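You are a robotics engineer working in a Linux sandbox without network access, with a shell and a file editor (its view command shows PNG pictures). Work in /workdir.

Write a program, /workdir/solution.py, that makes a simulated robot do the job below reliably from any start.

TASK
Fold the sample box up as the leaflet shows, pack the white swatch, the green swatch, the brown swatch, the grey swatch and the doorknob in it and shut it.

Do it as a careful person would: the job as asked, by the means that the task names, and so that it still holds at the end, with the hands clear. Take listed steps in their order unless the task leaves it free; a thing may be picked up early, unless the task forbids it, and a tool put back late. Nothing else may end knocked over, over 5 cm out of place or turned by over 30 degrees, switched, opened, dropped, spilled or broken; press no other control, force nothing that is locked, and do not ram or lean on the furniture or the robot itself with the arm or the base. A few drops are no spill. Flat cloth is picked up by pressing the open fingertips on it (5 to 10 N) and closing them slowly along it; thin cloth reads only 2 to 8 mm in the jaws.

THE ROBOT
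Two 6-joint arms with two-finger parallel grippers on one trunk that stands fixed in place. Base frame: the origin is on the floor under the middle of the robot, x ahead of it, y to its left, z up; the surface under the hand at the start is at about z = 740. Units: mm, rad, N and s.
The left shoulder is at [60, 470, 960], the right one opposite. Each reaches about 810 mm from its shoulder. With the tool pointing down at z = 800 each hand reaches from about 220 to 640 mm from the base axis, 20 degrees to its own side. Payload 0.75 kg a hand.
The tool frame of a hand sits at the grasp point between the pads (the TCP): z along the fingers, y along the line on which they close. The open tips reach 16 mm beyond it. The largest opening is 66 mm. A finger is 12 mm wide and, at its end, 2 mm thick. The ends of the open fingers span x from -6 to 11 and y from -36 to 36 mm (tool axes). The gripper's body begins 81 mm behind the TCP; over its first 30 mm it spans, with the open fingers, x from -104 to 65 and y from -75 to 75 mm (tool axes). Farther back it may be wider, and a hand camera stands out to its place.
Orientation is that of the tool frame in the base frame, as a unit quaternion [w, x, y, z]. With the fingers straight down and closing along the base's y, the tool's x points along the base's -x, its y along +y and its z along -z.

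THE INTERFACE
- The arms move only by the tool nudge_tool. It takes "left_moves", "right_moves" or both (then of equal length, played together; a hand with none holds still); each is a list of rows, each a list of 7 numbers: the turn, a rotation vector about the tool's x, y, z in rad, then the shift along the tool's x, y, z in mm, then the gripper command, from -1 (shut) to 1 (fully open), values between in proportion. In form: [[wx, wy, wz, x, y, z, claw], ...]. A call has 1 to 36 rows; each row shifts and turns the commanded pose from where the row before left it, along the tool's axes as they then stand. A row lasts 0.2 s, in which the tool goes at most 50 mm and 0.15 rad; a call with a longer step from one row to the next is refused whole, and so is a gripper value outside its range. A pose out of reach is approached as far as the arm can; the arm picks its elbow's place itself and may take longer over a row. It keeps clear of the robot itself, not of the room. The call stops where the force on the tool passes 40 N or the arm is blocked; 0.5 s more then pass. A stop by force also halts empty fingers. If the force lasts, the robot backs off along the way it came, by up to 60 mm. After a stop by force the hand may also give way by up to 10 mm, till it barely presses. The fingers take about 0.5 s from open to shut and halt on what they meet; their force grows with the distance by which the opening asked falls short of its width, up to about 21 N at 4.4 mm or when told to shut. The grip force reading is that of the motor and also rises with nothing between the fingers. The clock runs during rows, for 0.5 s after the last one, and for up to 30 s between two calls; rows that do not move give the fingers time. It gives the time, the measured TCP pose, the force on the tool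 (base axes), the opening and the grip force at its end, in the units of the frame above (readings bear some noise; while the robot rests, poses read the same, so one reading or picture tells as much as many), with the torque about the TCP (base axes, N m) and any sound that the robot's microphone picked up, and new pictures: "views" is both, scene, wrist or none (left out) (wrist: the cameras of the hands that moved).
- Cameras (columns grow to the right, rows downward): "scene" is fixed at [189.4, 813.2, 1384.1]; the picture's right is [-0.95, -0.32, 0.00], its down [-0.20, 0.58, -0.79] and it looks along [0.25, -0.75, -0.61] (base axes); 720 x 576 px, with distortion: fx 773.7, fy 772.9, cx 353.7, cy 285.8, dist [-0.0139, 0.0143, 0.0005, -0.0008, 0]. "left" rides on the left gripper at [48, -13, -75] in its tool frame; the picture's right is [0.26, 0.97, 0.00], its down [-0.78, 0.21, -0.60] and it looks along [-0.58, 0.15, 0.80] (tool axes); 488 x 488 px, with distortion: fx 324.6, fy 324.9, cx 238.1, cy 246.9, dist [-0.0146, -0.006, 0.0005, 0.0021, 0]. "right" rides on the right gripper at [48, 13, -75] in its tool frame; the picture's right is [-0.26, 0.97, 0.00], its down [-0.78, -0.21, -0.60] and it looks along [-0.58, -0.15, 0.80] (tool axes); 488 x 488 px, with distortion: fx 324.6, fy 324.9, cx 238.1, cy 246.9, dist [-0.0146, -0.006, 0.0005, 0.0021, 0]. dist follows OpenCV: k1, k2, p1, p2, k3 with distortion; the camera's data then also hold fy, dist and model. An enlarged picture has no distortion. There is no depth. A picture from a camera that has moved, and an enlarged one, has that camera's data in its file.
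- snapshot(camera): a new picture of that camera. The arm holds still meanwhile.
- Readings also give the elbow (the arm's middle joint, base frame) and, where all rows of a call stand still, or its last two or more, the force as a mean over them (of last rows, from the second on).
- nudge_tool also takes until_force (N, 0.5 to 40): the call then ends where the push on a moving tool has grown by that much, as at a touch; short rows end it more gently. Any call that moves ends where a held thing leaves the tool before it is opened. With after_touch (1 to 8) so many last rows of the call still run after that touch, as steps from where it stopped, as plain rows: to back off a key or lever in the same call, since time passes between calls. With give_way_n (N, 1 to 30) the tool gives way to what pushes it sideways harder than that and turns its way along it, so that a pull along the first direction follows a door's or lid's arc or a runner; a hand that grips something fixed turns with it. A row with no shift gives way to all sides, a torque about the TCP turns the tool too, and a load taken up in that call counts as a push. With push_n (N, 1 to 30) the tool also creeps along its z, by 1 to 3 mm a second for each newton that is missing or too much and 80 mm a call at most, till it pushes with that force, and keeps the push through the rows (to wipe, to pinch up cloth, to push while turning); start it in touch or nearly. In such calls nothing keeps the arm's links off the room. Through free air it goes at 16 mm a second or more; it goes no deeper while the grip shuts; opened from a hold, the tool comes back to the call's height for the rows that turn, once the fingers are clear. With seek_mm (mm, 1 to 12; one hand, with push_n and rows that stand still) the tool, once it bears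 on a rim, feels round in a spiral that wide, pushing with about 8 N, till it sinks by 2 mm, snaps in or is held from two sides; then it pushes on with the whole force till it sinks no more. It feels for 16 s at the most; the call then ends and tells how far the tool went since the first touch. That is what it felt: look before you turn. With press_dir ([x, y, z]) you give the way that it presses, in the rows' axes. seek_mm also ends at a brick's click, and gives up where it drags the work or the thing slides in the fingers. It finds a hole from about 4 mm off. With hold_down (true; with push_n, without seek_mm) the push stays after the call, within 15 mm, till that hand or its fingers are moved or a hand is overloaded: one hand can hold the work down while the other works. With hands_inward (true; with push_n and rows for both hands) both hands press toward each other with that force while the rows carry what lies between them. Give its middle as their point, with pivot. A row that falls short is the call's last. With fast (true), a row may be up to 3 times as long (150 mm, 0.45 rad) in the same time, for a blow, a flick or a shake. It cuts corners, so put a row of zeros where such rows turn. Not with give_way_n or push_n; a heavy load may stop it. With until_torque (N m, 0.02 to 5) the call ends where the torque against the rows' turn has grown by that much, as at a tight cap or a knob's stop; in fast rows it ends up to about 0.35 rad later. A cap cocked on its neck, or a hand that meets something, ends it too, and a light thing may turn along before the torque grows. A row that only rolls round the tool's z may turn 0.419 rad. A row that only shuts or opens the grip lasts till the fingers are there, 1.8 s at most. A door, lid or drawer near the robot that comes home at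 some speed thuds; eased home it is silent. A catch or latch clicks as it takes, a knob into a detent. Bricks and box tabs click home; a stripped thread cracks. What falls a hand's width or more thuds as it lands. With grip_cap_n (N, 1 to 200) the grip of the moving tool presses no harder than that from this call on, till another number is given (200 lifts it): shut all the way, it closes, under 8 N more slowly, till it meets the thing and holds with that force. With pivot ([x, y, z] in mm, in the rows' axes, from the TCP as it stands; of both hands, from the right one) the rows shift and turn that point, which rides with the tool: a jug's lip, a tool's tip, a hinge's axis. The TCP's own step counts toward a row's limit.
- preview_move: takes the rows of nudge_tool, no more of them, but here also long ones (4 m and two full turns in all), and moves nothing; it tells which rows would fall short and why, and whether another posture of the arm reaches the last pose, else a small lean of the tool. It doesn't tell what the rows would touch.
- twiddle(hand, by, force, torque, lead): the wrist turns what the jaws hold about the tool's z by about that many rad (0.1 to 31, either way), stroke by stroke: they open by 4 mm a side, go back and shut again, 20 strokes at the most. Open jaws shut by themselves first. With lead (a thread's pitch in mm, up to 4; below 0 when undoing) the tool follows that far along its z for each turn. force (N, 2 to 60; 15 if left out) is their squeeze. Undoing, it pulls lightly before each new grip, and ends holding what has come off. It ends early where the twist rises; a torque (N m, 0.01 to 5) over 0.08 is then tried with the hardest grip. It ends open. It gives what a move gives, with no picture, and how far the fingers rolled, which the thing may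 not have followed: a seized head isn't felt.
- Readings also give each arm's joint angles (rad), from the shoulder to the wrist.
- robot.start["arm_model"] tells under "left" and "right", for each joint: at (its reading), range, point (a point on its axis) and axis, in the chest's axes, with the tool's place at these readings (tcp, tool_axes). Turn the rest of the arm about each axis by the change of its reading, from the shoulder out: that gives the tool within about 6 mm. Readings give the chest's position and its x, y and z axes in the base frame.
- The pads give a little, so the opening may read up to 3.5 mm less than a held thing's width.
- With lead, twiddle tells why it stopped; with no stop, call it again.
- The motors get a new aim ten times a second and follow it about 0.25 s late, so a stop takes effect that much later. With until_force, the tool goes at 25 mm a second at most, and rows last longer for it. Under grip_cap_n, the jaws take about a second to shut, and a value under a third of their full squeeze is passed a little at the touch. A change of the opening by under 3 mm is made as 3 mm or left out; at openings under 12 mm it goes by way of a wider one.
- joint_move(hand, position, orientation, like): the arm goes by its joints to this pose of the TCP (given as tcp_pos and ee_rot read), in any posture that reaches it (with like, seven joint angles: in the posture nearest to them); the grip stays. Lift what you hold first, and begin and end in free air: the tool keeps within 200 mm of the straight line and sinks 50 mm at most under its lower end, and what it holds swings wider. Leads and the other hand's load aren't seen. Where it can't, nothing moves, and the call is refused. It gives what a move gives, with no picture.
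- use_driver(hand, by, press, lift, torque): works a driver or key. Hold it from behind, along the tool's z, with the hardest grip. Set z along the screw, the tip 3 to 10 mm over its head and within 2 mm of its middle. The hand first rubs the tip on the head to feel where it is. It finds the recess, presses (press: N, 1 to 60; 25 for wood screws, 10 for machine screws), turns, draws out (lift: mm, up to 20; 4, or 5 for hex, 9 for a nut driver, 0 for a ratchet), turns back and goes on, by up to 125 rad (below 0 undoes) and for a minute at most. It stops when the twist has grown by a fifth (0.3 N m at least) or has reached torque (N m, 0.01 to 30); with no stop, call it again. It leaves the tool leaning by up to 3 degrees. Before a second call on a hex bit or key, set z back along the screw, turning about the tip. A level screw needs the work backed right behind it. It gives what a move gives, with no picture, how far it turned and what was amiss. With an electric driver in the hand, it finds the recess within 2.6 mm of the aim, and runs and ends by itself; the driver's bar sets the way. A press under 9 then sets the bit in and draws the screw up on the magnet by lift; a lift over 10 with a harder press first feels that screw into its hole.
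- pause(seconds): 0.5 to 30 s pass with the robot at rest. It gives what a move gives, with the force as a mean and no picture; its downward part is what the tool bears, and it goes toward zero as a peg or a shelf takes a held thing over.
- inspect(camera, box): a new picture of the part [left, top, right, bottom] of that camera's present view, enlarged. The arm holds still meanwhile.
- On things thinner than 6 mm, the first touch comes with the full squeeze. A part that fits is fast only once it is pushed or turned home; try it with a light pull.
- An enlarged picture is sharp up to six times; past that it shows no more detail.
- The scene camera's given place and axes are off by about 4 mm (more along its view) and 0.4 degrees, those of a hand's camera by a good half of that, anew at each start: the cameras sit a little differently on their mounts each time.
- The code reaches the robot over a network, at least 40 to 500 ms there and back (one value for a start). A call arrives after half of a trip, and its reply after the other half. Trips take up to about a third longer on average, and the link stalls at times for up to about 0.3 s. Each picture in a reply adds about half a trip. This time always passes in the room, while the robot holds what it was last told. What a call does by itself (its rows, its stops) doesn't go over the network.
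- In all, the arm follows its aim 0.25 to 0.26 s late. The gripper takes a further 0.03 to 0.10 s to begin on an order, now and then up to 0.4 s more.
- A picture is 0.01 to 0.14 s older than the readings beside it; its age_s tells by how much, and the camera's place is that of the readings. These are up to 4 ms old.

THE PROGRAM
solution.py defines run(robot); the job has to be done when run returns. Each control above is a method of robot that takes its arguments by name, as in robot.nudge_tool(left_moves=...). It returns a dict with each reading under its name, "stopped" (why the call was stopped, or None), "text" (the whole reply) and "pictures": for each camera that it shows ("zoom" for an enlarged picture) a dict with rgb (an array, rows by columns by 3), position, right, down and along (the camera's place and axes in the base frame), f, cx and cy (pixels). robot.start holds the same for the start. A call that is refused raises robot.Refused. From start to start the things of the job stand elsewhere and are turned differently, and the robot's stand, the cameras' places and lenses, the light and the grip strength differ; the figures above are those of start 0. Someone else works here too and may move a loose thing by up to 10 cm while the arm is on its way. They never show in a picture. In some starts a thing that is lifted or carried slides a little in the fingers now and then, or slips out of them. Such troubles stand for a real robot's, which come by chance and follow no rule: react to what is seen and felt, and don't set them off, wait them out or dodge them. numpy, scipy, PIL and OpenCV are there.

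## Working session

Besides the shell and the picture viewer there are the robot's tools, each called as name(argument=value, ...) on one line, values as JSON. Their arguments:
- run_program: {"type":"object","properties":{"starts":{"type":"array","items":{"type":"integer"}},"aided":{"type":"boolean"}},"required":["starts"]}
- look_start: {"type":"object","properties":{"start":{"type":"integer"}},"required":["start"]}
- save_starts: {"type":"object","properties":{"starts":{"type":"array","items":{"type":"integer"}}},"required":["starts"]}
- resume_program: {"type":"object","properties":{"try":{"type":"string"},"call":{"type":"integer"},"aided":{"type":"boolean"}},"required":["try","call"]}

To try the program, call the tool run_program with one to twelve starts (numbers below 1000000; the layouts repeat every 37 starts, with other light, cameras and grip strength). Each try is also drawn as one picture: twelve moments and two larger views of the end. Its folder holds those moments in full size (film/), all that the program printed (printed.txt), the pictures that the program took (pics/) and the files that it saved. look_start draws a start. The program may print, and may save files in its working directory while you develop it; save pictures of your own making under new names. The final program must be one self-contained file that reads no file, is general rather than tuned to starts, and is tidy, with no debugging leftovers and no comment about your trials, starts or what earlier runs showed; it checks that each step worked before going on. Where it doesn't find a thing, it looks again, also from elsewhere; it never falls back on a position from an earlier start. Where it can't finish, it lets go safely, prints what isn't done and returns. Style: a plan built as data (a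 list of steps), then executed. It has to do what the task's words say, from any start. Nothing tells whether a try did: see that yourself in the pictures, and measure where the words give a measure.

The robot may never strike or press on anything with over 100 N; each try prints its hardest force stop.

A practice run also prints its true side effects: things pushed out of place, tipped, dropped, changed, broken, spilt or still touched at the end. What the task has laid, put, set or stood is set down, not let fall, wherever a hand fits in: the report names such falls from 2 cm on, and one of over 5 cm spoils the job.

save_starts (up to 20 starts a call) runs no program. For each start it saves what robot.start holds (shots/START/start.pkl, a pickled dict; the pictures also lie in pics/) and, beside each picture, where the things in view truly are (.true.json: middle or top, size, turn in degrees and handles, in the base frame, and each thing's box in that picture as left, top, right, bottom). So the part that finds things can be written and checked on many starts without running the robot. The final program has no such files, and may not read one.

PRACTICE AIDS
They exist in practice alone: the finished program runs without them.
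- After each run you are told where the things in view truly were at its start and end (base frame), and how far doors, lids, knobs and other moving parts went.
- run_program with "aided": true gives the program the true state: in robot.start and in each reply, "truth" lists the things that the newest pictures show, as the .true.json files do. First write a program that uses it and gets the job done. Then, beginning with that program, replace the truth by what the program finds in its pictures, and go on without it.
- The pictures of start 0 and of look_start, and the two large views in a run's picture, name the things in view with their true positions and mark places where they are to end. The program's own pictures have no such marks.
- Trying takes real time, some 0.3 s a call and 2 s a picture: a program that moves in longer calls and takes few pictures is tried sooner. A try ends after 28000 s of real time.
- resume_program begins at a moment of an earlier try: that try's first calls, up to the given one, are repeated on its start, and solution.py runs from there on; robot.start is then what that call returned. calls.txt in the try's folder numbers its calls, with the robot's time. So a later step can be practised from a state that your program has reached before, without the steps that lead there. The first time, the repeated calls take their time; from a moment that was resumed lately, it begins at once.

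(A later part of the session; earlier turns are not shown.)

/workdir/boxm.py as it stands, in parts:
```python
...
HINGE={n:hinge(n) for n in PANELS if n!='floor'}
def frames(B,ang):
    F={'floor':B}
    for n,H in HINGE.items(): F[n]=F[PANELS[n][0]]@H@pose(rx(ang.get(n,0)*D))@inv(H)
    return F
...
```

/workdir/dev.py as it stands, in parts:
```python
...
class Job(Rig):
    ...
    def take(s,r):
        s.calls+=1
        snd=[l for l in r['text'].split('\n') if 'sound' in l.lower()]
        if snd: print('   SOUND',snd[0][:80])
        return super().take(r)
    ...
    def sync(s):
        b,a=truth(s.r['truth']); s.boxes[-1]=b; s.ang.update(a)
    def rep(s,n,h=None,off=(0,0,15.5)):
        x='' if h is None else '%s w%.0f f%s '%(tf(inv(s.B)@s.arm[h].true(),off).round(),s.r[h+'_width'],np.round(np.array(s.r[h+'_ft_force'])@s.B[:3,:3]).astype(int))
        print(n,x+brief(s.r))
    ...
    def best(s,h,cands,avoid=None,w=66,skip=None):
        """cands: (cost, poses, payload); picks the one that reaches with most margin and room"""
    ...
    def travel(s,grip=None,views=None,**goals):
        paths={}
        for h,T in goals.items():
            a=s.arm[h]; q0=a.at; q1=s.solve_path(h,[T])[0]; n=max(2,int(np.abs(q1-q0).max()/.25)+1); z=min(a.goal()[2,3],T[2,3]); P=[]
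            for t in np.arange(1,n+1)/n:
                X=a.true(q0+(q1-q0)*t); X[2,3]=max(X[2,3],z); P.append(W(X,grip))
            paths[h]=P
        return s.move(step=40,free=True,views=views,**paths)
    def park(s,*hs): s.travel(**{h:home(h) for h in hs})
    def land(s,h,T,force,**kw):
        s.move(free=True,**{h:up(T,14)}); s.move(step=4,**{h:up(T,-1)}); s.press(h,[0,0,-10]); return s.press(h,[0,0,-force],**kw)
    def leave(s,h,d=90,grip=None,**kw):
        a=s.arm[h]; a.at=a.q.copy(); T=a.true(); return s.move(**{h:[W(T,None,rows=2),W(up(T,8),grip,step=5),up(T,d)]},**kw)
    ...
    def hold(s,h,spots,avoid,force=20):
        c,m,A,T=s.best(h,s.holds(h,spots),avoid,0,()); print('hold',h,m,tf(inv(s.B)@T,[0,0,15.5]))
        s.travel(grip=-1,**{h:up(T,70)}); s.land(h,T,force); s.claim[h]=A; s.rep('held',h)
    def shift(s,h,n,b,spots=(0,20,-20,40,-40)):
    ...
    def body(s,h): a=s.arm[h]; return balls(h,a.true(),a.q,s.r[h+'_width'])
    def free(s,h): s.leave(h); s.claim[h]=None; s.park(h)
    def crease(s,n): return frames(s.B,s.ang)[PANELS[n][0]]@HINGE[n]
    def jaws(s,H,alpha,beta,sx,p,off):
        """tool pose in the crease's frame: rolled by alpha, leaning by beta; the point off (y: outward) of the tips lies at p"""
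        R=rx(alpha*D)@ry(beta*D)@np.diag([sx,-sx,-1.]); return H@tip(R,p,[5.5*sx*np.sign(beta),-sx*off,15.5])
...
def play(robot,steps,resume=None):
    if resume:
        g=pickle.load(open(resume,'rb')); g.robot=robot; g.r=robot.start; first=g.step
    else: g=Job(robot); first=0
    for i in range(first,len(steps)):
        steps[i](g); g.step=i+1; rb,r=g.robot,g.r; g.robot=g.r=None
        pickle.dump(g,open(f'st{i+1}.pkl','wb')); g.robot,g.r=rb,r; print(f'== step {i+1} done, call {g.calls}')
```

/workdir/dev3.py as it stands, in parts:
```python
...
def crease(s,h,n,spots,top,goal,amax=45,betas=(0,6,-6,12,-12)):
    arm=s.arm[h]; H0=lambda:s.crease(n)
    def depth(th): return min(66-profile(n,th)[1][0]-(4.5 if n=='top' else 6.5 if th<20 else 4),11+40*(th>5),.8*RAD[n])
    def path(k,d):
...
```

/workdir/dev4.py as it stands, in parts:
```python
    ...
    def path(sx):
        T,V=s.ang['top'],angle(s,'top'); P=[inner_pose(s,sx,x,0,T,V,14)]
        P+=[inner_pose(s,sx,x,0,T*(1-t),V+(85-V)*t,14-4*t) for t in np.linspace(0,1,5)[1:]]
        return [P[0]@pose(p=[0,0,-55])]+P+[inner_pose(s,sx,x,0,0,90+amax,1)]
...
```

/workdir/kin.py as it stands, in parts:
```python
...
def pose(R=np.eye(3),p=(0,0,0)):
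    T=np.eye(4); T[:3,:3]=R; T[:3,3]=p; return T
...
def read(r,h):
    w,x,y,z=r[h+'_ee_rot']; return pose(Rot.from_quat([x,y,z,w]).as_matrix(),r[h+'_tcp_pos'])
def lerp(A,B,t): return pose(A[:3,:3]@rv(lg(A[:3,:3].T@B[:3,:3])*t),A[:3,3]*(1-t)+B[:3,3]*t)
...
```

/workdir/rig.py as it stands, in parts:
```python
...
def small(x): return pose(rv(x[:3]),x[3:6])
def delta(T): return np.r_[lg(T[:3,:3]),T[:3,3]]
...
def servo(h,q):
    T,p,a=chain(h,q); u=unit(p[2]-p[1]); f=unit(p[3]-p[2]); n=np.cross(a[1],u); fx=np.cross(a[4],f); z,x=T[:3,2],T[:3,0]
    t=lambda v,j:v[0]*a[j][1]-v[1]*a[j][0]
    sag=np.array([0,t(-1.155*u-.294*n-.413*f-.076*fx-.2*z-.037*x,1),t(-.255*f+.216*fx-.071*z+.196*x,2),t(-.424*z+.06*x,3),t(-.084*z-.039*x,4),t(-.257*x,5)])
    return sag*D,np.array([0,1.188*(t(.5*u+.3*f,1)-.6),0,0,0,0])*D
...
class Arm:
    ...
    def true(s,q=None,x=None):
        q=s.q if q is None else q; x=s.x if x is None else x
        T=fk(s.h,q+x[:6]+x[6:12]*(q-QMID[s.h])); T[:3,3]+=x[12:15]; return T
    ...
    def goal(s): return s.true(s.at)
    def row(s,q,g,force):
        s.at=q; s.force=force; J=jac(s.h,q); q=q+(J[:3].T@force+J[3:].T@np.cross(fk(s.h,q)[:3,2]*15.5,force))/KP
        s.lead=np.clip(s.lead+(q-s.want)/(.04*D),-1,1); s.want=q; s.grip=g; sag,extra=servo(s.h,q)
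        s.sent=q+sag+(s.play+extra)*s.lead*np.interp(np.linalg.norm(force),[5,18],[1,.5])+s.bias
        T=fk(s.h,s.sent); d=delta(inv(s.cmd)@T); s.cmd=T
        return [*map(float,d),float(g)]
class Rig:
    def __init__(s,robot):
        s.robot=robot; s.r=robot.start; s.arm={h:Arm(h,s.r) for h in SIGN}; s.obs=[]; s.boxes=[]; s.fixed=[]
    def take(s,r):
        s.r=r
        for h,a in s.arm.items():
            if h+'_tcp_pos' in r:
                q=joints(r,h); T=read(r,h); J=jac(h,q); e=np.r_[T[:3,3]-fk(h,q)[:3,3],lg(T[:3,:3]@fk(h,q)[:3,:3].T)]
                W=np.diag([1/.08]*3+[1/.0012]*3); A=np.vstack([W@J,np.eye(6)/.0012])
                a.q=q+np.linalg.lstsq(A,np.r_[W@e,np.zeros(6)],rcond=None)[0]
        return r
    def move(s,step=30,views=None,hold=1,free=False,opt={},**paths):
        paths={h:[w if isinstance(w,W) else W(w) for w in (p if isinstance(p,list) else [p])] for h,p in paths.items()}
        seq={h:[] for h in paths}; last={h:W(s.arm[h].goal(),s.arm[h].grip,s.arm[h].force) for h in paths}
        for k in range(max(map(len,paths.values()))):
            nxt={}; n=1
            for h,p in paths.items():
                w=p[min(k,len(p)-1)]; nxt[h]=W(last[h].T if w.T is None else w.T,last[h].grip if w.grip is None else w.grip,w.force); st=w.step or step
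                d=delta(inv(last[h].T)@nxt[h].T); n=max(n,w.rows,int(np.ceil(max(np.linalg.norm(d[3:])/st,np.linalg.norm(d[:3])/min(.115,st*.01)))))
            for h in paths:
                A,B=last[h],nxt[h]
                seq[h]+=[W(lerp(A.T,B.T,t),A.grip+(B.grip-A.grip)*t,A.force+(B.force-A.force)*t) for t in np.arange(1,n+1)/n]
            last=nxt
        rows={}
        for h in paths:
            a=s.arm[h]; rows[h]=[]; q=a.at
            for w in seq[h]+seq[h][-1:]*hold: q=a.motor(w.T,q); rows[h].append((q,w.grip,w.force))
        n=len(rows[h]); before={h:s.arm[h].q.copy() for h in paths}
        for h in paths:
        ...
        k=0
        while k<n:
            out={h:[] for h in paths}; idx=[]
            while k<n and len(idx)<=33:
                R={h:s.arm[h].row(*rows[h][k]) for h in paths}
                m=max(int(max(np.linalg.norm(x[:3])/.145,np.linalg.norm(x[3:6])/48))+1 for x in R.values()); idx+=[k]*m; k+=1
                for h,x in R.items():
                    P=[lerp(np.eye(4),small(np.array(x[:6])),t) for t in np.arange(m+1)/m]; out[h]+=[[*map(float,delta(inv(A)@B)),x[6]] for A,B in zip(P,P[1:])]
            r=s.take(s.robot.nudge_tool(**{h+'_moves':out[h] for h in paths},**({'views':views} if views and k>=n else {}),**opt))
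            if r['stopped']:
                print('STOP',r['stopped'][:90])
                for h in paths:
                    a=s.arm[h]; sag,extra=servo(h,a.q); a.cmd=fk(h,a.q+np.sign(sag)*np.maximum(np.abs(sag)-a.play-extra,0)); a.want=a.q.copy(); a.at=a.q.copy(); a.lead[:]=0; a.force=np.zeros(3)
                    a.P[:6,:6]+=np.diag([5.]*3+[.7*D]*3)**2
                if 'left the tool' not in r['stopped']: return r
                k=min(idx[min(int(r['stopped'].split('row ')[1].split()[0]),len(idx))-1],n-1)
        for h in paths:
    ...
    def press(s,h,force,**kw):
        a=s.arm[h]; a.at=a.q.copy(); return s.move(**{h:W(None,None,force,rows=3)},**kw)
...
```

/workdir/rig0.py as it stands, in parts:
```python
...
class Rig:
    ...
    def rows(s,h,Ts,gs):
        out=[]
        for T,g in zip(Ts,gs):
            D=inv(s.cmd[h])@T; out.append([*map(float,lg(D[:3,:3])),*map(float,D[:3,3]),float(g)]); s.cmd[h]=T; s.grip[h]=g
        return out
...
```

resume_program(try="040_start0", call=216, aided=true)

```text
start 0: the program crashed; ended at 580 s after 8 calls; force stops 0; side effects: sample box front is still touched; sample box inner is still touched; picture: runs/043_start0/film.png
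truly, at the start (base frame, mm): sample box middle [403.0, 48.0, 741.0], turned 162.0 degrees; white swatch middle [587.0, 275.0, 749.0], turned 50.0 degrees; sample box inside top [402.0, 47.0, 743.0], turned 162.0 degrees; green swatch middle [374.0, 354.0, 749.0], turned -99.0 degrees; brown swatch middle [550.0, 411.0, 749.0], turned 48.0 degrees; grey swatch middle [320.0, -428.0, 749.0], turned -66.0 degrees; doorknob middle [465.0, -490.0, 751.0], turned -36.0 degrees; sample box back wall middle [367.0, -63.0, 741.0], turned to -0.0 degrees (shut 90.0, open 0.0); sample box right front ear middle [313.0, 200.0, 741.0], turned to -0.0 degrees (shut 90.0, open 0.0); sample box lid middle [333.0, -170.0, 741.0], turned to 0.0 degrees (shut 90.0, open 0.0); sample box right side middle [277.0, 89.0, 741.0], turned to 0.0 degrees (shut 90.0, open 0.0); sample box right back ear middle [241.0, -23.0, 741.0], turned to 0.0 degrees (shut 90.0, open 0.0); sample box right lid wing middle [216.0, -136.0, 741.0], turned to 0.0 degrees (shut 90.0, open 0.0); sample box front wall middle [439.0, 160.0, 741.0], turned to -0.0 degrees (shut 90.0, open 0.0); sample box wall top middle [447.0, 187.0, 741.0], turned to -0.0 degrees (shut 90.0, open 0.0); sample box inner wall middle [456.0, 214.0, 741.0], turned to -0.0 degrees (shut 90.0, open 0.0)
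truly, at the end (base frame, mm): sample box middle [395.0, 61.0, 742.0], turned -177.0 degrees; white swatch middle [587.0, 275.0, 749.0], turned 50.0 degrees; sample box inside top [395.0, 59.0, 743.0], turned -177.0 degrees; green swatch middle [374.0, 354.0, 749.0], turned -99.0 degrees; brown swatch middle [550.0, 411.0, 749.0], turned 48.0 degrees; grey swatch middle [320.0, -428.0, 749.0], turned -66.0 degrees; doorknob middle [465.0, -490.0, 751.0], turned -36.0 degrees; sample box wall top middle [390.0, 150.0, 792.0], turned to 97.4 degrees (shut 90.0, open 0.0); sample box inner wall middle [391.0, 132.0, 772.0], turned to 47.7 degrees (shut 90.0, open 0.0); sample box front wall middle [390.0, 153.0, 767.0], turned to 88.6 degrees (shut 90.0, open 0.0); sample box right side middle [289.0, 56.0, 767.0], turned to 90.1 degrees (shut 90.0, open 0.0); sample box left side middle [501.0, 67.0, 767.0], turned to 91.2 degrees (shut 90.0, open 0.0); sample box right back ear middle [321.0, -38.0, 767.0], turned to 75.0 degrees (shut 90.0, open 0.0); sample box left back ear middle [478.0, -31.0, 766.0], turned to 74.1 degrees (shut 90.0, open 0.0); sample box back wall middle [401.0, -56.0, 741.0], turned to -0.0 degrees (shut 90.0, open 0.0); sample box right lid wing middle [286.0, -178.0, 742.0], turned to 0.1 degrees (shut 90.0, open 0.0)
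truly, parts that move: sample box back wall turns from 90 (shut) to 0 (open) degrees: -0 at the start, -0 to -0 on the way, -0 at the end; sample box right front ear turns from 90 (shut) to 0 (open) degrees: -0 at the start, -0 to 109.6 on the way, 89.5 at the end; sample box lid turns from 90 (shut) to 0 (open) degrees: 0 at the start, 0 to 0 on the way, -0 at the end; sample box right side turns from 90 (shut) to 0 (open) degrees: 0 at the start, 0 to 90.1 on the way, 90.1 at the end; sample box right back ear turns from 90 (shut) to 0 (open) degrees: 0 at the start, 0 to 75.1 on the way, 75 at the end; sample box right lid wing turns from 90 (shut) to 0 (open) degrees: 0 at the start, 0 to 0.1 on the way, 0.1 at the end; sample box front wall turns from 90 (shut) to 0 (open) degrees: -0 at the start, -0 to 90.6 on the way, 88.6 at the end; sample box wall top turns from 90 (shut) to 0 (open) degrees: -0 at the start, -0 to 97.6 on the way, 97.4 at the end
fS=91 fBE=74
STOP stopped in row 3 (left hand): the held thing left the tool; the commanded pose is now the 
 fork [ 8. 88. 24.] [ 3. 81. 24.] w30 f[ 3 -7  4] box[394, 64, 741] y3 t0 T=98 I=46 F=88 nS=90 nBE=75 nFE=90 fS=91 fBE=74
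upright [ 5. 80. 24.] w28 f[-6 10  4] box[395, 63, 741] y3 t0 T=98 I=48 F=89 nS=90 nBE=75 fS=91 fBE=74
Traceback (most recent call last):
  File "solution.py", line 4, in run
    play(robot,[0]*12+[down1,click,front5],'/workdir/runs/040_start0/st12.pkl')
    ~~~~^^^^^^^^^^^^^^^^^^^^^^^^^^^^^^^^^^^^^^^^^^^^^^^^^^^^^^^^^^^^^^^^^^^^^^^
  File "/workdir/dev.py", line 152, in play
    steps[i](g); g.step=i+1; rb,r=g.robot,g.r; g.robot=g.r=None
    ~~~~~~~~^^^
  File "/workdir/dev4.py", line 27, in down1
    unbrace(s,OTHER[h]); s.sync(); s.hold(OTHER[h],[(0,20),(0,0),(-20,20),(0,-20)],s.body(h),32); s.sync()
    ~~~~~~~^^^^^^^^^^^^
  File "/workdir/dev3.py", line 105, in unbrace
    s.move(step=5,**{h:W(s.jaws(H,al,beta,sx,[x,-d,1],-33),1,DOWN*12)}); s.leave(h,80); s.claim[h]=None
                                                                         ~~~~~~~^^^^^^
  File "/workdir/dev.py", line 52, in leave
    a=s.arm[h]; a.at=a.q.copy(); T=a.true(); return s.move(**{h:[W(T,None,rows=2),W(up(T,8),grip,step=5),up(T,d)]},**kw)
                                                    ~~~~~~^^^^^^^^^^^^^^^^^^^^^^^^^^^^^^^^^^^^^^^^^^^^^^^^^^^^^^^^^^^^^^
  File "/workdir/rig.py", line 101, in move
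    if np.linalg.norm((s.arm[h].goal()-s.arm[h].true())[:3,3])>20: raise RuntimeError('short: '+r['text'][:600])
                                                                   ^^^^^^^^^^^^^^^^^^^^^^^^^^^^^^^^^^^^^^^^^^^^^
RuntimeError: short: clock: 580.3
left_tcp_pos: [394.5, 142.1, 782.7]
left_ee_rot: [0.004, -0.02, 1.0, -0.003]
left_ft_force: [-5.2, 6.0, 3.1]
left_moment: [-0.03, 0.01, -0.11]
left_width: 27.6
left_finger_force: 5.0
left_joint angles: [0.777, 0.644, 0.0, 1.576, -0.002, 0.913, 0.817]
left_elbow: [223.0, 310.1, 1163.8]
right_tcp_pos: [297.6, 29.8, 878.5]
right_ee_rot: [-0.152, 0.656, 0.731, 0.11]
right_ft_force: [1.1, 0.9, -4.8]
right_moment: [0.13, -0.02, 0.03]
right_width: 65.8
right_finger_force: 0.0
right_joint angles: [1.037, 0.597, 0.0, 1.351, 0.318, 0.935, 2.342]
right_elbow: [170.9, -282.1, 1175.0]
right jo
```

```bash
cd /workdir; head -8 runs/043_start0/printed.txt | cut -c1-200; tail -8 runs/043_start0/calls.txt; python3 - <<'E'
import sys; sys.path.insert(0,'/workdir')
from dev4 import *
g=pickle.load(open('runs/040_start0/st12.pkl','rb'))
a=g.arm['right']; print('st12 true',a.true()[:3,3],'goal',a.goal()[:3,3],'cmd',a.cmd[:3,3],'read',fk('right',a.q)[:3,3])
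g=pickle.load(open('runs/040_start0/st13.pkl','rb'))
a=g.arm['right']; print('st13 true',a.true()[:3,3],'goal',a.goal()[:3,3],'cmd',a.cmd[:3,3],'read',fk('right',a.q)[:3,3])
E
```

```text
 fork [ 8. 83. 44.] [ 3. 76. 43.] w45 f[-6  8  4] box[395, 62, 741] y3 t0 T=87 I=5 F=88 nS=89 nBE=75 nFE=90 fS=89 fBE=74
 fork [ 8. 83. 36.] [ 3. 76. 36.] w42 f[-7  7  7] box[395, 62, 741] y3 t0 T=97 I=13 F=88 nS=90 nBE=75 nFE=90 fS=91 fBE=74
 fork [ 8. 85. 30.] [ 3. 76. 31.] w36 f[-6  4 10] box[395, 62, 741] y3 t0 T=97 I=28 F=88 nS=90 nBE=75 nFE=90 fS=91 fBE=74
STOP stopped in row 3 (left hand): the held thing left the tool; the commanded pose is now the 
 fork [ 8. 88. 24.] [ 3. 81. 24.] w30 f[ 3 -7  4] box[394, 64, 741] y3 t0 T=98 I=46 F=88 nS=90 nBE=75 nFE=90 fS=91 fBE=74
upright [ 5. 80. 24.] w28 f[-6 10  4] box[395, 63, 741] y3 t0 T=98 I=48 F=89 nS=90 nBE=75 fS=91 fBE=74
Traceback (most recent call last):
217 569.4 s nudge_tool
218 570.8 s nudge_tool
219 572.1 s nudge_tool
220 573.5 s nudge_tool
221 574.9 s nudge_tool
222 576.4 s nudge_tool
223 578.0 s nudge_tool
224 580.3 s nudge_tool
st12 true [307.6  23.2 762.4] goal [309.8  23.7 762.6] cmd [304.4  10.9 742.7] read [306.2  19.5 757.7]
st13 true [308.4  23.9 763.7] goal [309.8  23.7 762.6] cmd [304.4  10.9 742.7] read [307.   20.1 759. ]
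```

```bash
cd /workdir; python3 - <<'E'
s=open('rig.py').read()
a=s.index("            r=s.take(s.robot.nudge_tool(**{h+'_moves':out[h]")
b=s.index("        for h in paths:\n            if np.linalg.norm((s.arm[h].goal()")
s=s[:a]+'''            still={h:a.q.copy() for h,a in s.arm.items() if h not in paths}
            r=s.take(s.robot.nudge_tool(**{h+'_moves':out[h] for h in paths},**({'views':views} if views and k>=n else {}),**opt))
            if r['stopped']:
                print('STOP',r['stopped'][:60]); k=min(idx[min(int(r['stopped'].split('row ')[1].split()[0]),len(idx))-1],n-1)
                for h,a in s.arm.items():
                    sag,extra=servo(h,a.q); play=np.abs(a.play+extra)
                    a.cmd=fk(h,still[h] if h in still else np.clip(rows[h][max(k-1,0)][0],a.q+sag-play,a.q+sag+play)); a.want=a.q.copy(); a.lead[:]=0
                    a.P[:6,:6]+=np.diag([4.]*3+[.6*D]*3)**2
                    if h in still: s.take(s.robot.nudge_tool(**{h+'_moves':split(a.row(a.at,a.grip,a.force))}))
                    else: a.at=a.q.copy(); a.force=np.zeros(3)
                if 'left the tool' not in r['stopped']: s.r=r; return r
'''+s[b:]
s=s.replace("class Rig:","""def split(x):
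    m=int(max(np.linalg.norm(x[:3])/.145,np.linalg.norm(x[3:6])/48))+1; P=[lerp(np.eye(4),small(np.array(x[:6])),t) for t in np.arange(m+1)/m]
    return [[*map(float,delta(inv(A)@B)),x[6]] for A,B in zip(P,P[1:])]
class Rig:""")
s=s.replace("raise RuntimeError('short: '+r['text'][:600])","raise RuntimeError('short: %s %s'%(h,(s.arm[h].goal()-s.arm[h].true())[:3,3]))")
open('rig.py','w').write(s)
E
```

```text
(no output)
```

resume_program(try="040_start0", call=216, aided=true)

```text
start 0: the program ran to its end; ended at 625 s after 29 calls; force stops 0; side effects: sample box is still touched; picture: runs/044_start0/film.png
truly, at the start (base frame, mm): sample box middle [403.0, 48.0, 741.0], turned 162.0 degrees; white swatch middle [587.0, 275.0, 749.0], turned 50.0 degrees; sample box inside top [402.0, 47.0, 743.0], turned 162.0 degrees; green swatch middle [374.0, 354.0, 749.0], turned -99.0 degrees; brown swatch middle [550.0, 411.0, 749.0], turned 48.0 degrees; grey swatch middle [320.0, -428.0, 749.0], turned -66.0 degrees; doorknob middle [465.0, -490.0, 751.0], turned -36.0 degrees; sample box back wall middle [367.0, -63.0, 741.0], turned to -0.0 degrees (shut 90.0, open 0.0); sample box right front ear middle [313.0, 200.0, 741.0], turned to -0.0 degrees (shut 90.0, open 0.0); sample box lid middle [333.0, -170.0, 741.0], turned to 0.0 degrees (shut 90.0, open 0.0); sample box right side middle [277.0, 89.0, 741.0], turned to 0.0 degrees (shut 90.0, open 0.0); sample box right back ear middle [241.0, -23.0, 741.0], turned to 0.0 degrees (shut 90.0, open 0.0); sample box right lid wing middle [216.0, -136.0, 741.0], turned to 0.0 degrees (shut 90.0, open 0.0); sample box front wall middle [439.0, 160.0, 741.0], turned to -0.0 degrees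 (shut 90.0, open 0.0); sample box wall top middle [447.0, 187.0, 741.0], turned to -0.0 degrees (shut 90.0, open 0.0); sample box inner wall middle [456.0, 214.0, 741.0], turned to -0.0 degrees (shut 90.0, open 0.0)
truly, at the end (base frame, mm): sample box middle [393.0, 65.0, 741.0], turned -177.0 degrees; white swatch middle [587.0, 275.0, 749.0], turned 50.0 degrees; sample box inside top [393.0, 63.0, 743.0], turned -177.0 degrees; green swatch middle [374.0, 354.0, 749.0], turned -99.0 degrees; brown swatch middle [550.0, 411.0, 749.0], turned 48.0 degrees; grey swatch middle [320.0, -428.0, 749.0], turned -66.0 degrees; sample box wall top middle [390.0, 153.0, 793.0], turned to 80.5 degrees (shut 90.0, open 0.0); sample box back wall middle [399.0, -52.0, 741.0], turned to 0.0 degrees (shut 90.0, open 0.0); sample box inner wall middle [390.0, 150.0, 769.0], turned to 98.6 degrees (shut 90.0, open 0.0); sample box front wall middle [389.0, 157.0, 767.0], turned to 89.5 degrees (shut 90.0, open 0.0); sample box right back ear middle [318.0, -34.0, 767.0], turned to 75.0 degrees (shut 90.0, open 0.0); sample box left side middle [500.0, 70.0, 767.0], turned to 89.6 degrees (shut 90.0, open 0.0); sample box right side middle [287.0, 60.0, 767.0], turned to 89.2 degrees (shut 90.0, open 0.0); sample box lid middle [404.0, -164.0, 741.0], turned to -0.0 degrees (shut 90.0, open 0.0); sample box left lid wing middle [526.0, -162.0, 742.0], turned to 0.4 degrees (shut 90.0, open 0.0); sample box right lid wing middle [282.0, -173.0, 742.0], turned to 0.1 degrees (shut 90.0, open 0.0)
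truly, parts that move: sample box back wall turns from 90 (shut) to 0 (open) degrees: -0 at the start, -0 to 0.3 on the way, 0 at the end; sample box right front ear turns from 90 (shut) to 0 (open) degrees: -0 at the start, -0 to 89.7 on the way, 89.5 at the end; sample box lid turns from 90 (shut) to 0 (open) degrees: 0 at the start, 0 to 0 on the way, -0 at the end; sample box right side turns from 90 (shut) to 0 (open) degrees: 0 at the start, 0 to 90.1 on the way, 89.2 at the end; sample box right back ear turns from 90 (shut) to 0 (open) degrees: 0 at the start, 0 to 75 on the way, 75 at the end; sample box right lid wing turns from 90 (shut) to 0 (open) degrees: 0 at the start, 0 to 0.1 on the way, 0.1 at the end; sample box front wall turns from 90 (shut) to 0 (open) degrees: -0 at the start, -0 to 90.5 on the way, 89.5 at the end; sample box wall top turns from 90 (shut) to 0 (open) degrees: -0 at the start, -0 to 97.9 on the way, 80.5 at the end
 fork [ 8. 83. 44.] [ 3. 76. 43.] w45 f[-6  8  4] box[395, 62, 741] y3 t0 T=88 I=5 F=88 nS=89 nBE=75 nFE=90 fBE=74
 fork [ 8. 83. 36.] [ 3. 76. 36.] w41 f[-8  7  7] box[395, 62, 741] y3 t0 T=97 I=12 F=88 nS=90 nBE=75 nFE=90 fBE=74
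 fork [ 8. 85. 30.] [ 3. 76. 30.] w36 f[-6  4 10] box[395, 62, 741] y3 t0 T=97 I=27 F=89 nS=90 nBE=75 nFE=90 fBE=74
STOP stopped in row 3 (left hand): the held thing left the tool; 
 fork [ 8. 88. 24.] [ 5. 80. 23.] w31 f[ 5 -7  1] box[395, 62, 741] y2 t0 T=97 I=48 F=88 nS=90 nBE=75 nFE=90 fBE=74
STOP stopped in row 4 (left hand): the held thing left the tool; 
upright [ 5. 80. 22.] w28 f[1 3 6] box[395, 62, 741] y2 t0 I=49 T=97 F=89 nS=90 nBE=75 fS=91 fBE=74
hold right (15, 28, 29, 14) [ -0.  -20.    5.9]
held [  2. -17.   7.] w0 f[-8 -8 29] box[395, 61, 741] y2 t0 I=50 T=97 F=90 fBE=74 nBE=75 fS=91 nS=90
== step 13 done, call 232
down g5 [ 6. 79. 11.] w28 f[-4  7 11] box[395, 61, 741] y2 t0 I=56 F=90 T=98 fBE=74 nBE=75 fS=91 nS=90
squeeze g19 [ 6. 82. 11.] w23 f[ 4 -3 -8] box[395, 60, 741] y2 t0 I=65 F=89 T=95 fBE=74 nBE=75 fS=90 nS=90
lift g18 [ 6. 82. 12.] w22 f[  0   1 -13] box[395, 61, 742] y2 t0 I=67 F=89 T=94 fBE=74 nBE=75 fS=90 nS=90
out g19 [ 6. 83. 11.] w21 f[  4 -10  -4] box[395, 61, 741] y2 t0 I=73 F=89 T=90 fBE=74 nBE=75 fS=90 nS=90
out g15 [ 5. 87. 12.] w16 f[  2 -17  -3] box[394, 63, 741] y3 t0 I=93 F=89 T=77 fBE=74 nBE=75 fS=90 nS=90
out g21 [ 4. 93. 12.] w8 f[  3 -17  -5] box[393, 65, 741] y3 t0 I=110 F=90 T=70 fBE=74 nBE=75 fS=90 nS=89
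dn g21 [ 5. 93. 11.] w8 f[-12  16  23] box[393, 65, 741] y3 t0 I=100 F=90 T=80 fBE=74 nBE=75 fS=90 nS=89
== step 14 done, call 244
 set box[393, 65, 741] y3 t0 T=80 I=99 F=90 nBE=75 fS=90 nS=89
== step 15 done, call 245
```

```bash
cd /workdir; python3 - <<'E'
s=open('dev.py').read()
s=s.replace("""snd=[l for l in r['text'].split('\\n') if 'sound' in l.lower()]""","""snd=[l for l in r['text'].split('\\n') if l and not l.startswith(('left','right','clock','chest','stopped','truth','true'))]""").replace("print('   SOUND',snd[0][:80])","print('   TEXT',[x[:100] for x in snd])")
open('dev.py','w').write(s)
E
cat >> dev4.py <<'E'
def seat_top(s,h='left'):
    s.sync(); H=s.crease('front')
    s.move(**{h:W(s.jaws(H,0,0,-1,[0,-3.4,75],0),-1)},free=True); s.land(h,s.jaws(H,0,0,-1,[0,-3.4,54],0),10); s.rep('top10',h)
    s.press(h,DOWN*25,views='both'); s.rep('top25',h); s.take(s.robot.pause(seconds=3)); s.leave(h,80,views='both'); s.rep('left')
E
cat > solution.py <<'E'
import sys; sys.path.insert(0,'/workdir')
from dev4 import *
def run(robot):
    play(robot,[0]*13+[click,front5,seat_top],'/workdir/runs/044_start0/st13.pkl')
E
```

```text
(no output)
```

resume_program(try="044_start0", call=232, aided=true)

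```text
start 0: the program ran to its end; ended at 640 s after 21 calls; force stops 0; side effects: sample box is still touched; picture: runs/045_start0/film.png
truly, at the start (base frame, mm): sample box middle [403.0, 48.0, 741.0], turned 162.0 degrees; white swatch middle [587.0, 275.0, 749.0], turned 50.0 degrees; sample box inside top [402.0, 47.0, 743.0], turned 162.0 degrees; green swatch middle [374.0, 354.0, 749.0], turned -99.0 degrees; brown swatch middle [550.0, 411.0, 749.0], turned 48.0 degrees; grey swatch middle [320.0, -428.0, 749.0], turned -66.0 degrees; doorknob middle [465.0, -490.0, 751.0], turned -36.0 degrees; sample box back wall middle [367.0, -63.0, 741.0], turned to -0.0 degrees (shut 90.0, open 0.0); sample box right front ear middle [313.0, 200.0, 741.0], turned to -0.0 degrees (shut 90.0, open 0.0); sample box lid middle [333.0, -170.0, 741.0], turned to 0.0 degrees (shut 90.0, open 0.0); sample box right side middle [277.0, 89.0, 741.0], turned to 0.0 degrees (shut 90.0, open 0.0); sample box right back ear middle [241.0, -23.0, 741.0], turned to 0.0 degrees (shut 90.0, open 0.0); sample box right lid wing middle [216.0, -136.0, 741.0], turned to 0.0 degrees (shut 90.0, open 0.0); sample box front wall middle [439.0, 160.0, 741.0], turned to -0.0 degrees (shut 90.0, open 0.0); sample box wall top middle [447.0, 187.0, 741.0], turned to -0.0 degrees (shut 90.0, open 0.0); sample box inner wall middle [456.0, 214.0, 741.0], turned to -0.0 degrees (shut 90.0, open 0.0)
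truly, at the end (base frame, mm): sample box middle [393.0, 65.0, 741.0], turned -178.0 degrees; white swatch middle [587.0, 275.0, 749.0], turned 50.0 degrees; sample box inside top [394.0, 64.0, 743.0], turned -178.0 degrees; green swatch middle [374.0, 354.0, 749.0], turned -99.0 degrees; brown swatch middle [550.0, 411.0, 749.0], turned 48.0 degrees; grey swatch middle [320.0, -428.0, 749.0], turned -66.0 degrees; sample box back wall middle [398.0, -52.0, 741.0], turned to 0.0 degrees (shut 90.0, open 0.0); sample box wall top middle [390.0, 154.0, 793.0], turned to 89.6 degrees (shut 90.0, open 0.0); sample box left back ear middle [477.0, -27.0, 767.0], turned to 74.1 degrees (shut 90.0, open 0.0); sample box right back ear middle [318.0, -34.0, 767.0], turned to 75.0 degrees (shut 90.0, open 0.0); sample box left side middle [500.0, 70.0, 767.0], turned to 89.5 degrees (shut 90.0, open 0.0); sample box right side middle [287.0, 61.0, 767.0], turned to 89.2 degrees (shut 90.0, open 0.0); sample box inner wall middle [390.0, 150.0, 768.0], turned to 89.6 degrees (shut 90.0, open 0.0); sample box front wall middle [389.0, 157.0, 767.0], turned to 89.4 degrees (shut 90.0, open 0.0); sample box lid middle [403.0, -164.0, 741.0], turned to -0.0 degrees (shut 90.0, open 0.0); sample box left lid wing middle [525.0, -162.0, 742.0], turned to 0.4 degrees (shut 90.0, open 0.0)
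truly, parts that move: sample box back wall turns from 90 (shut) to 0 (open) degrees: -0 at the start, -0 to 0.3 on the way, 0 at the end; sample box right front ear turns from 90 (shut) to 0 (open) degrees: -0 at the start, -0 to 89.7 on the way, 89.6 at the end; sample box lid turns from 90 (shut) to 0 (open) degrees: 0 at the start, 0 to 0 on the way, -0 at the end; sample box right side turns from 90 (shut) to 0 (open) degrees: 0 at the start, 0 to 90.1 on the way, 89.2 at the end; sample box right back ear turns from 90 (shut) to 0 (open) degrees: 0 at the start, 0 to 75 on the way, 75 at the end; sample box right lid wing turns from 90 (shut) to 0 (open) degrees: 0 at the start, 0 to 0.1 on the way, 0.1 at the end; sample box front wall turns from 90 (shut) to 0 (open) degrees: -0 at the start, -0 to 90.5 on the way, 89.4 at the end; sample box wall top turns from 90 (shut) to 0 (open) degrees: -0 at the start, -0 to 97.8 on the way, 89.6 at the end
down g5 [ 6. 79. 11.] w28 f[-3  8 11] box[395, 61, 741] y2 t0 I=56 F=90 T=98 fBE=74 nBE=75 fS=91 nS=90
squeeze g19 [ 6. 82. 11.] w23 f[ 4 -4 -8] box[395, 60, 741] y2 t0 I=65 F=89 T=95 fBE=74 nBE=75 fS=90 nS=90
lift g18 [ 6. 82. 12.] w22 f[ -1   0 -14] box[395, 61, 742] y2 t0 I=67 F=89 T=94 fBE=74 nBE=75 fS=90 nS=90
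out g18 [ 6. 83. 11.] w21 f[ 1 -7 -5] box[395, 61, 741] y2 t0 I=74 F=89 T=89 fBE=74 nBE=75 fS=90 nS=90
out g12 [ 5. 88. 11.] w15 f[  4 -16  -4] box[394, 62, 741] y3 t0 I=96 F=89 T=75 fBE=74 nBE=75 fS=90 nS=90
out g18 [ 4. 94. 12.] w8 f[  4 -17 -11] box[393, 66, 741] y3 t0 I=110 F=90 T=70 fBE=74 nBE=75 fS=90 nS=89
   TEXT ['heard: click, click']
dn g18 [ 5. 93. 10.] w8 f[-11  16  21] box[393, 66, 741] y2 t0 I=100 F=90 T=80 fBE=74 nBE=75 fS=90 nS=89
== step 14 done, call 244
 set box[393, 65, 741] y2 t0 T=80 I=99 F=90 nBE=75 fS=90 nS=89
== step 15 done, call 245
top10 [-0. 88. 52.] w0 f[-2  3 10] box[393, 65, 741] y2 t0 T=80 I=99 F=90 nBE=75 fS=90 nS=89
top25 [-0. 88. 51.] w0 f[-2  1 20] box[393, 65, 741] y2 t0 T=89 I=90 F=89 fBE=74 nBE=75 fS=90 nS=89
left box[393, 65, 741] y2 t0 T=90 fBE=74 nBE=75 fS=90 nS=89 I=90 F=89
== step 16 done, call 253
```

```bash
cd /workdir
cat > solution.py <<'E'
import sys; sys.path.insert(0,'/workdir')
from dev4 import *
def run(robot):
    play(robot,[0]*16+[lambda g:(g.free('right'),g.sync(),g.shift('left','near side',np.array([415,40,0])),g.park('left')),
      lambda g:crease(g,'right','near wing',[-235,-250,-220],155,86),
      lambda g:crease(g,'right','far wing',[235,250,220],155,86),
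      lambda g:crease(g,'right','tuck',[0,20,-20],155,60),
      ],'/workdir/runs/045_start0/st16.pkl')
E
python3 -c "
from boxm import *
for n in ('near wing','far wing','tuck'): print(n,HINGE[n][:3,0])"
```

```text
near wing [ 0.  1. -0.]
far wing [ 0. -1.  0.]
tuck [-1.  0.  0.]
```

resume_program(try="045_start0", call=253, aided=true)

```text
start 0: the program ran to its end; ended at 894 s after 113 calls; force stops 0; side effects: none; picture: runs/046_start0/film.png
truly, at the start (base frame, mm): sample box middle [403.0, 48.0, 741.0], turned 162.0 degrees; white swatch middle [587.0, 275.0, 749.0], turned 50.0 degrees; sample box inside top [402.0, 47.0, 743.0], turned 162.0 degrees; green swatch middle [374.0, 354.0, 749.0], turned -99.0 degrees; brown swatch middle [550.0, 411.0, 749.0], turned 48.0 degrees; grey swatch middle [320.0, -428.0, 749.0], turned -66.0 degrees; doorknob middle [465.0, -490.0, 751.0], turned -36.0 degrees; sample box back wall middle [367.0, -63.0, 741.0], turned to -0.0 degrees (shut 90.0, open 0.0); sample box right front ear middle [313.0, 200.0, 741.0], turned to -0.0 degrees (shut 90.0, open 0.0); sample box lid middle [333.0, -170.0, 741.0], turned to 0.0 degrees (shut 90.0, open 0.0); sample box right side middle [277.0, 89.0, 741.0], turned to 0.0 degrees (shut 90.0, open 0.0); sample box right back ear middle [241.0, -23.0, 741.0], turned to 0.0 degrees (shut 90.0, open 0.0); sample box right lid wing middle [216.0, -136.0, 741.0], turned to 0.0 degrees (shut 90.0, open 0.0); sample box front wall middle [439.0, 160.0, 741.0], turned to -0.0 degrees (shut 90.0, open 0.0); sample box wall top middle [447.0, 187.0, 741.0], turned to -0.0 degrees (shut 90.0, open 0.0); sample box inner wall middle [456.0, 214.0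, 741.0], turned to -0.0 degrees (shut 90.0, open 0.0)
truly, at the end (base frame, mm): sample box middle [413.0, 46.0, 742.0], turned 177.0 degrees; white swatch middle [587.0, 275.0, 749.0], turned 50.0 degrees; sample box inside top [413.0, 44.0, 743.0], turned 177.0 degrees; green swatch middle [374.0, 354.0, 749.0], turned -99.0 degrees; brown swatch middle [550.0, 411.0, 749.0], turned 48.0 degrees; grey swatch middle [320.0, -428.0, 749.0], turned -66.0 degrees; doorknob middle [465.0, -490.0, 751.0], turned -36.0 degrees; sample box lid flap middle [399.0, -277.0, 761.0], turned to 68.1 degrees (shut 90.0, open 0.0); sample box lid middle [403.0, -183.0, 741.0], turned to 0.0 degrees (shut 90.0, open 0.0); sample box right lid wing middle [302.0, -182.0, 761.0], turned to 91.4 degrees (shut 90.0, open 0.0); sample box left lid wing middle [505.0, -191.0, 761.0], turned to 88.1 degrees (shut 90.0, open 0.0); sample box back wall middle [408.0, -71.0, 742.0], turned to -0.0 degrees (shut 90.0, open 0.0); sample box right back ear middle [330.0, -46.0, 767.0], turned to 74.9 degrees (shut 90.0, open 0.0); sample box left back ear middle [488.0, -54.0, 767.0], turned to 74.0 degrees (shut 90.0, open 0.0); sample box wall top middle [417.0, 134.0, 793.0], turned to 89.6 degrees (shut 90.0, open 0.0); sample box front wall middle [417.0, 138.0, 767.0], turned to 89.4 degrees (shut 90.0, open 0.0)
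truly, parts that move: sample box back wall turns from 90 (shut) to 0 (open) degrees: -0 at the start, -0.5 to 0.3 on the way, -0 at the end; sample box right front ear turns from 90 (shut) to 0 (open) degrees: -0 at the start, -0 to 89.6 on the way, 89.6 at the end; sample box lid turns from 90 (shut) to 0 (open) degrees: 0 at the start, 0 to 0.2 on the way, 0 at the end; sample box right side turns from 90 (shut) to 0 (open) degrees: 0 at the start, 0 to 90.1 on the way, 89.2 at the end; sample box right back ear turns from 90 (shut) to 0 (open) degrees: 0 at the start, 0 to 75 on the way, 74.9 at the end; sample box right lid wing turns from 90 (shut) to 0 (open) degrees: 0 at the start, 0 to 157 on the way, 91.4 at the end; sample box front wall turns from 90 (shut) to 0 (open) degrees: -0 at the start, -0 to 90.5 on the way, 89.4 at the end; sample box wall top turns from 90 (shut) to 0 (open) degrees: -0 at the start, -0 to 97.8 on the way, 89.6 at the end
shift (29, 39, 60, 99)
pinched [-108.    1.   24.] w2 f[ 2 -5  6] box[391, 66, 741] y3 t0 nS=89 nBE=75 I=90 T=90 F=89 fBE=74 fS=90
moved [-87. -22.  26.] w2 f[-5  8  1] box[413, 39, 742] y0 t0 nS=89 nBE=75 I=90 T=90 F=89 B=-0 fBE=74 fS=90
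shifted box[413, 39, 742] y0 t0 nS=89 nBE=75 T=90 I=90 F=89 fBE=74 fS=90
== step 17 done, call 261
crease near wing (17, -9, 152, 99) (-235, 0, -1) reach 357 back 0.0
  25 d11: shut w53/54 up w51/53 al16 tip[-10.9   1.4] f[12. 24.] g6 th 23 set 8 [2. 1.] 
  57 d17: shut w58/59 up w52/53 al34 tip[-18.    1.8] f[11. 28.] g6 th 57 set 29 [1. 0.] 
  120 d25: shut w61/62 up w21/27 al44 tip[-24.1   2.6] f[ 9. 21.] g0 th 125 set 68 [1. 1.] 
  155 d34: shut w49/49 up w12/15 al45 tip[-33.2   2. ] f[ 9. 26.] g0 th 157 set 92 [1. 2.] 
done box[418, 43, 742] y0 t0 nW=92 nBE=75 fBE=74 nS=89 nFE=90
== step 18 done, call 299
crease far wing (12, -8, 164, 99) (250, 0, 1) reach 551 back 0.9
  25 d9: shut w54/51 up w52/50 al17 tip[-13.7   1.4] f[13. 20.] g6 th 25 set 9 [-2.  1.] 
  58 d16: shut w60/58 up w52/52 al36 tip[-19.3   2. ] f[ 5. 24.] g7 th 61 set 32 [-1.  0.] 
  120 d27: shut w62/63 up w22/29 al44 tip[-24.    1.8] f[ 3. 22.] g0 th 119 set 65 [-3.  1.] 
  155 d33: shut w51/52 up w13/15 al45 tip[-30.1   1.8] f[ 4. 18.] g0 th 152 set 88 [-1.  0.] 
done box[411, 45, 742] y-2 t0 fW=88 fBE=74 nW=91 nBE=75 fS=90 T=90
== step 19 done, call 337
crease tuck (16, -8, 147, 99) (0, 0, 1) reach 380 back 0.0
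  25 d10: shut w51/53 up w50/52 al16 tip[-9.2  1.1] f[ 9. 23.] g6 th 23 set 8 [1. 0.] 
  57 d17: shut w58/59 up w51/53 al34 tip[-17.3   2.1] f[ 7. 26.] g6 th 57 set 30 [0. 0.] 
  120 d22: shut w57/59 up w19/25 al44 tip[-24.3   2.3] f[ 7. 20.] g0 th 124 set 68 [1. 1.] 
done box[413, 46, 742] y-3 t0 LF=68 nW=91 fW=88 nBE=75 fBE=74 T=90 F=89
== step 20 done, call 366
```

```bash
cd /workdir
sed -i 's/11+40\*(th>5),.8\*RAD\[n\])/11+40*(th>5),(.8 if top<160 else .88)*RAD[n])/' dev3.py
cat >> dev4.py <<'E'
def raise_back(s,h='right',n='near wing',upto=90):
    def path(sx,rel):
        P=[]
        for b in np.linspace(0,upto,9):
            F=frames(s.B,{**s.ang,'back':b,n:90}); L=F['lid'][:3,:3]; z=-(L[:,2]*np.cos(rel*D)-L[:,1]*np.sin(rel*D))
            P.append(tip(aim(z,np.cross(L[:,0],z)*sx),tf(F[n],[np.sign(HINGE[n][0,1])*(102+22),-270,1.5])))
        return [P[0]@pose(p=[0,0,-50])]+P
    _,m,A,k=s.best(h,[(abs(rel-55)*.1,path(sx,rel),(sx,rel)) for sx in(1,-1) for rel in (45,55,60)],None,20); print('raise',m,k)
    s.hold(OTHER[h],[(0,20),(0,40),(30,40),(0,55)],np.vstack([A,s.body(h)]),15)
    s.travel(grip=-.3,views='wrist',**{h:path(*k)[0]}); s.sync(); P=path(*k)[1:]
    s.move(step=15,free=True,**{h:P[0]}); s.move(hold=2,opt=dict(grip_cap_n=200),**{h:W(None,-1,rows=3)}); s.rep(' pinched',h)
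    s.move(step=14,views='both',**{h:P[1:]}); s.rep(' turned',h); s.take(s.robot.pause(seconds=5))
    s.move(step=14,views='both',**{h:[P[-2],P[-3],P[-4],W(None,-.3,rows=3),W(P[-4]@pose(p=[0,0,-60]),step=25)]}); s.sync(); s.rep(' set')
    s.free(OTHER[h])
def lid_pose(s,B,L,a,lean,sx,off=0,u=0):
    F=frames(s.B,{'back':B,'lid':L})['lid']; z=s.B[:3,:3]@[0,np.sin(lean*D),-np.cos(lean*D)]
    return tip(aim(z,np.cross(s.B[:3,0],z)*sx),tf(F,[u,-142.6-a,-off]))
def shut1(s,h='right',a=110):
    keys=[(s.ang['back'],0,90,25),(s.ang['back'],0,90,3),(70,0,85,3),(90,0,80,3),(90,20,70,3),(90,40,55,3),(90,55,45,3),(90,68,40,3),(90,76,35,3),(90,83,30,3),(90,90,30,3)]
    path=lambda sx:[lid_pose(s,B,L,a,lean,sx,off) for B,L,lean,off in keys]
    _,m,A,sx=s.best(h,[(0,path(sx),sx) for sx in(1,-1)],None,0); print('shut',m,sx); P=path(sx)
    g=OTHER[h]; H=s.crease('front'); Ts=[s.B@tip(aim([0,-.7,-.7],[0,-sx,sx]),[0,92,57]) for sx in(1,-1)]
    _,m,_,T=s.best(g,[(0,[up(T,40),T],T) for T in Ts],A,0); print('holder',m)
    s.travel(grip=-1,**{g:up(T,50)}); s.land(g,T,15); s.rep('held',g)
    s.travel(grip=-1,**{h:pose(P[0][:3,:3],P[0][:3,3]-s.B[:3,1]*70+[0,0,120])}); s.move(**{h:[pose(P[0][:3,:3],P[0][:3,3]-s.B[:3,1]*70),P[0]]},free=True)
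    for T,k in list(zip(P,keys))[1:]:
        if k[1]==68: s.leave(g,20); s.move(views='wrist',**{g:s.arm[g].goal()@pose(p=[0,0,-70])})
        s.move(step=12,views='both',**{h:T}); s.rep(str(k),h)
    s.press(h,DOWN*12); s.rep('pressed',h); s.take(s.robot.pause(seconds=5)); s.leave(h,80,views='both'); s.rep('left'); s.take(s.robot.pause(seconds=5)); s.rep('later')
E
cat > solution.py <<'E'
import sys; sys.path.insert(0,'/workdir')
from dev4 import *
def run(robot):
    play(robot,[0]*20+[
      lambda g:crease(g,'right','tuck',[0,20,-20],172,95),
      raise_back,shut1
      ],'/workdir/runs/046_start0/st20.pkl')
E
```

```text
(no output)
```

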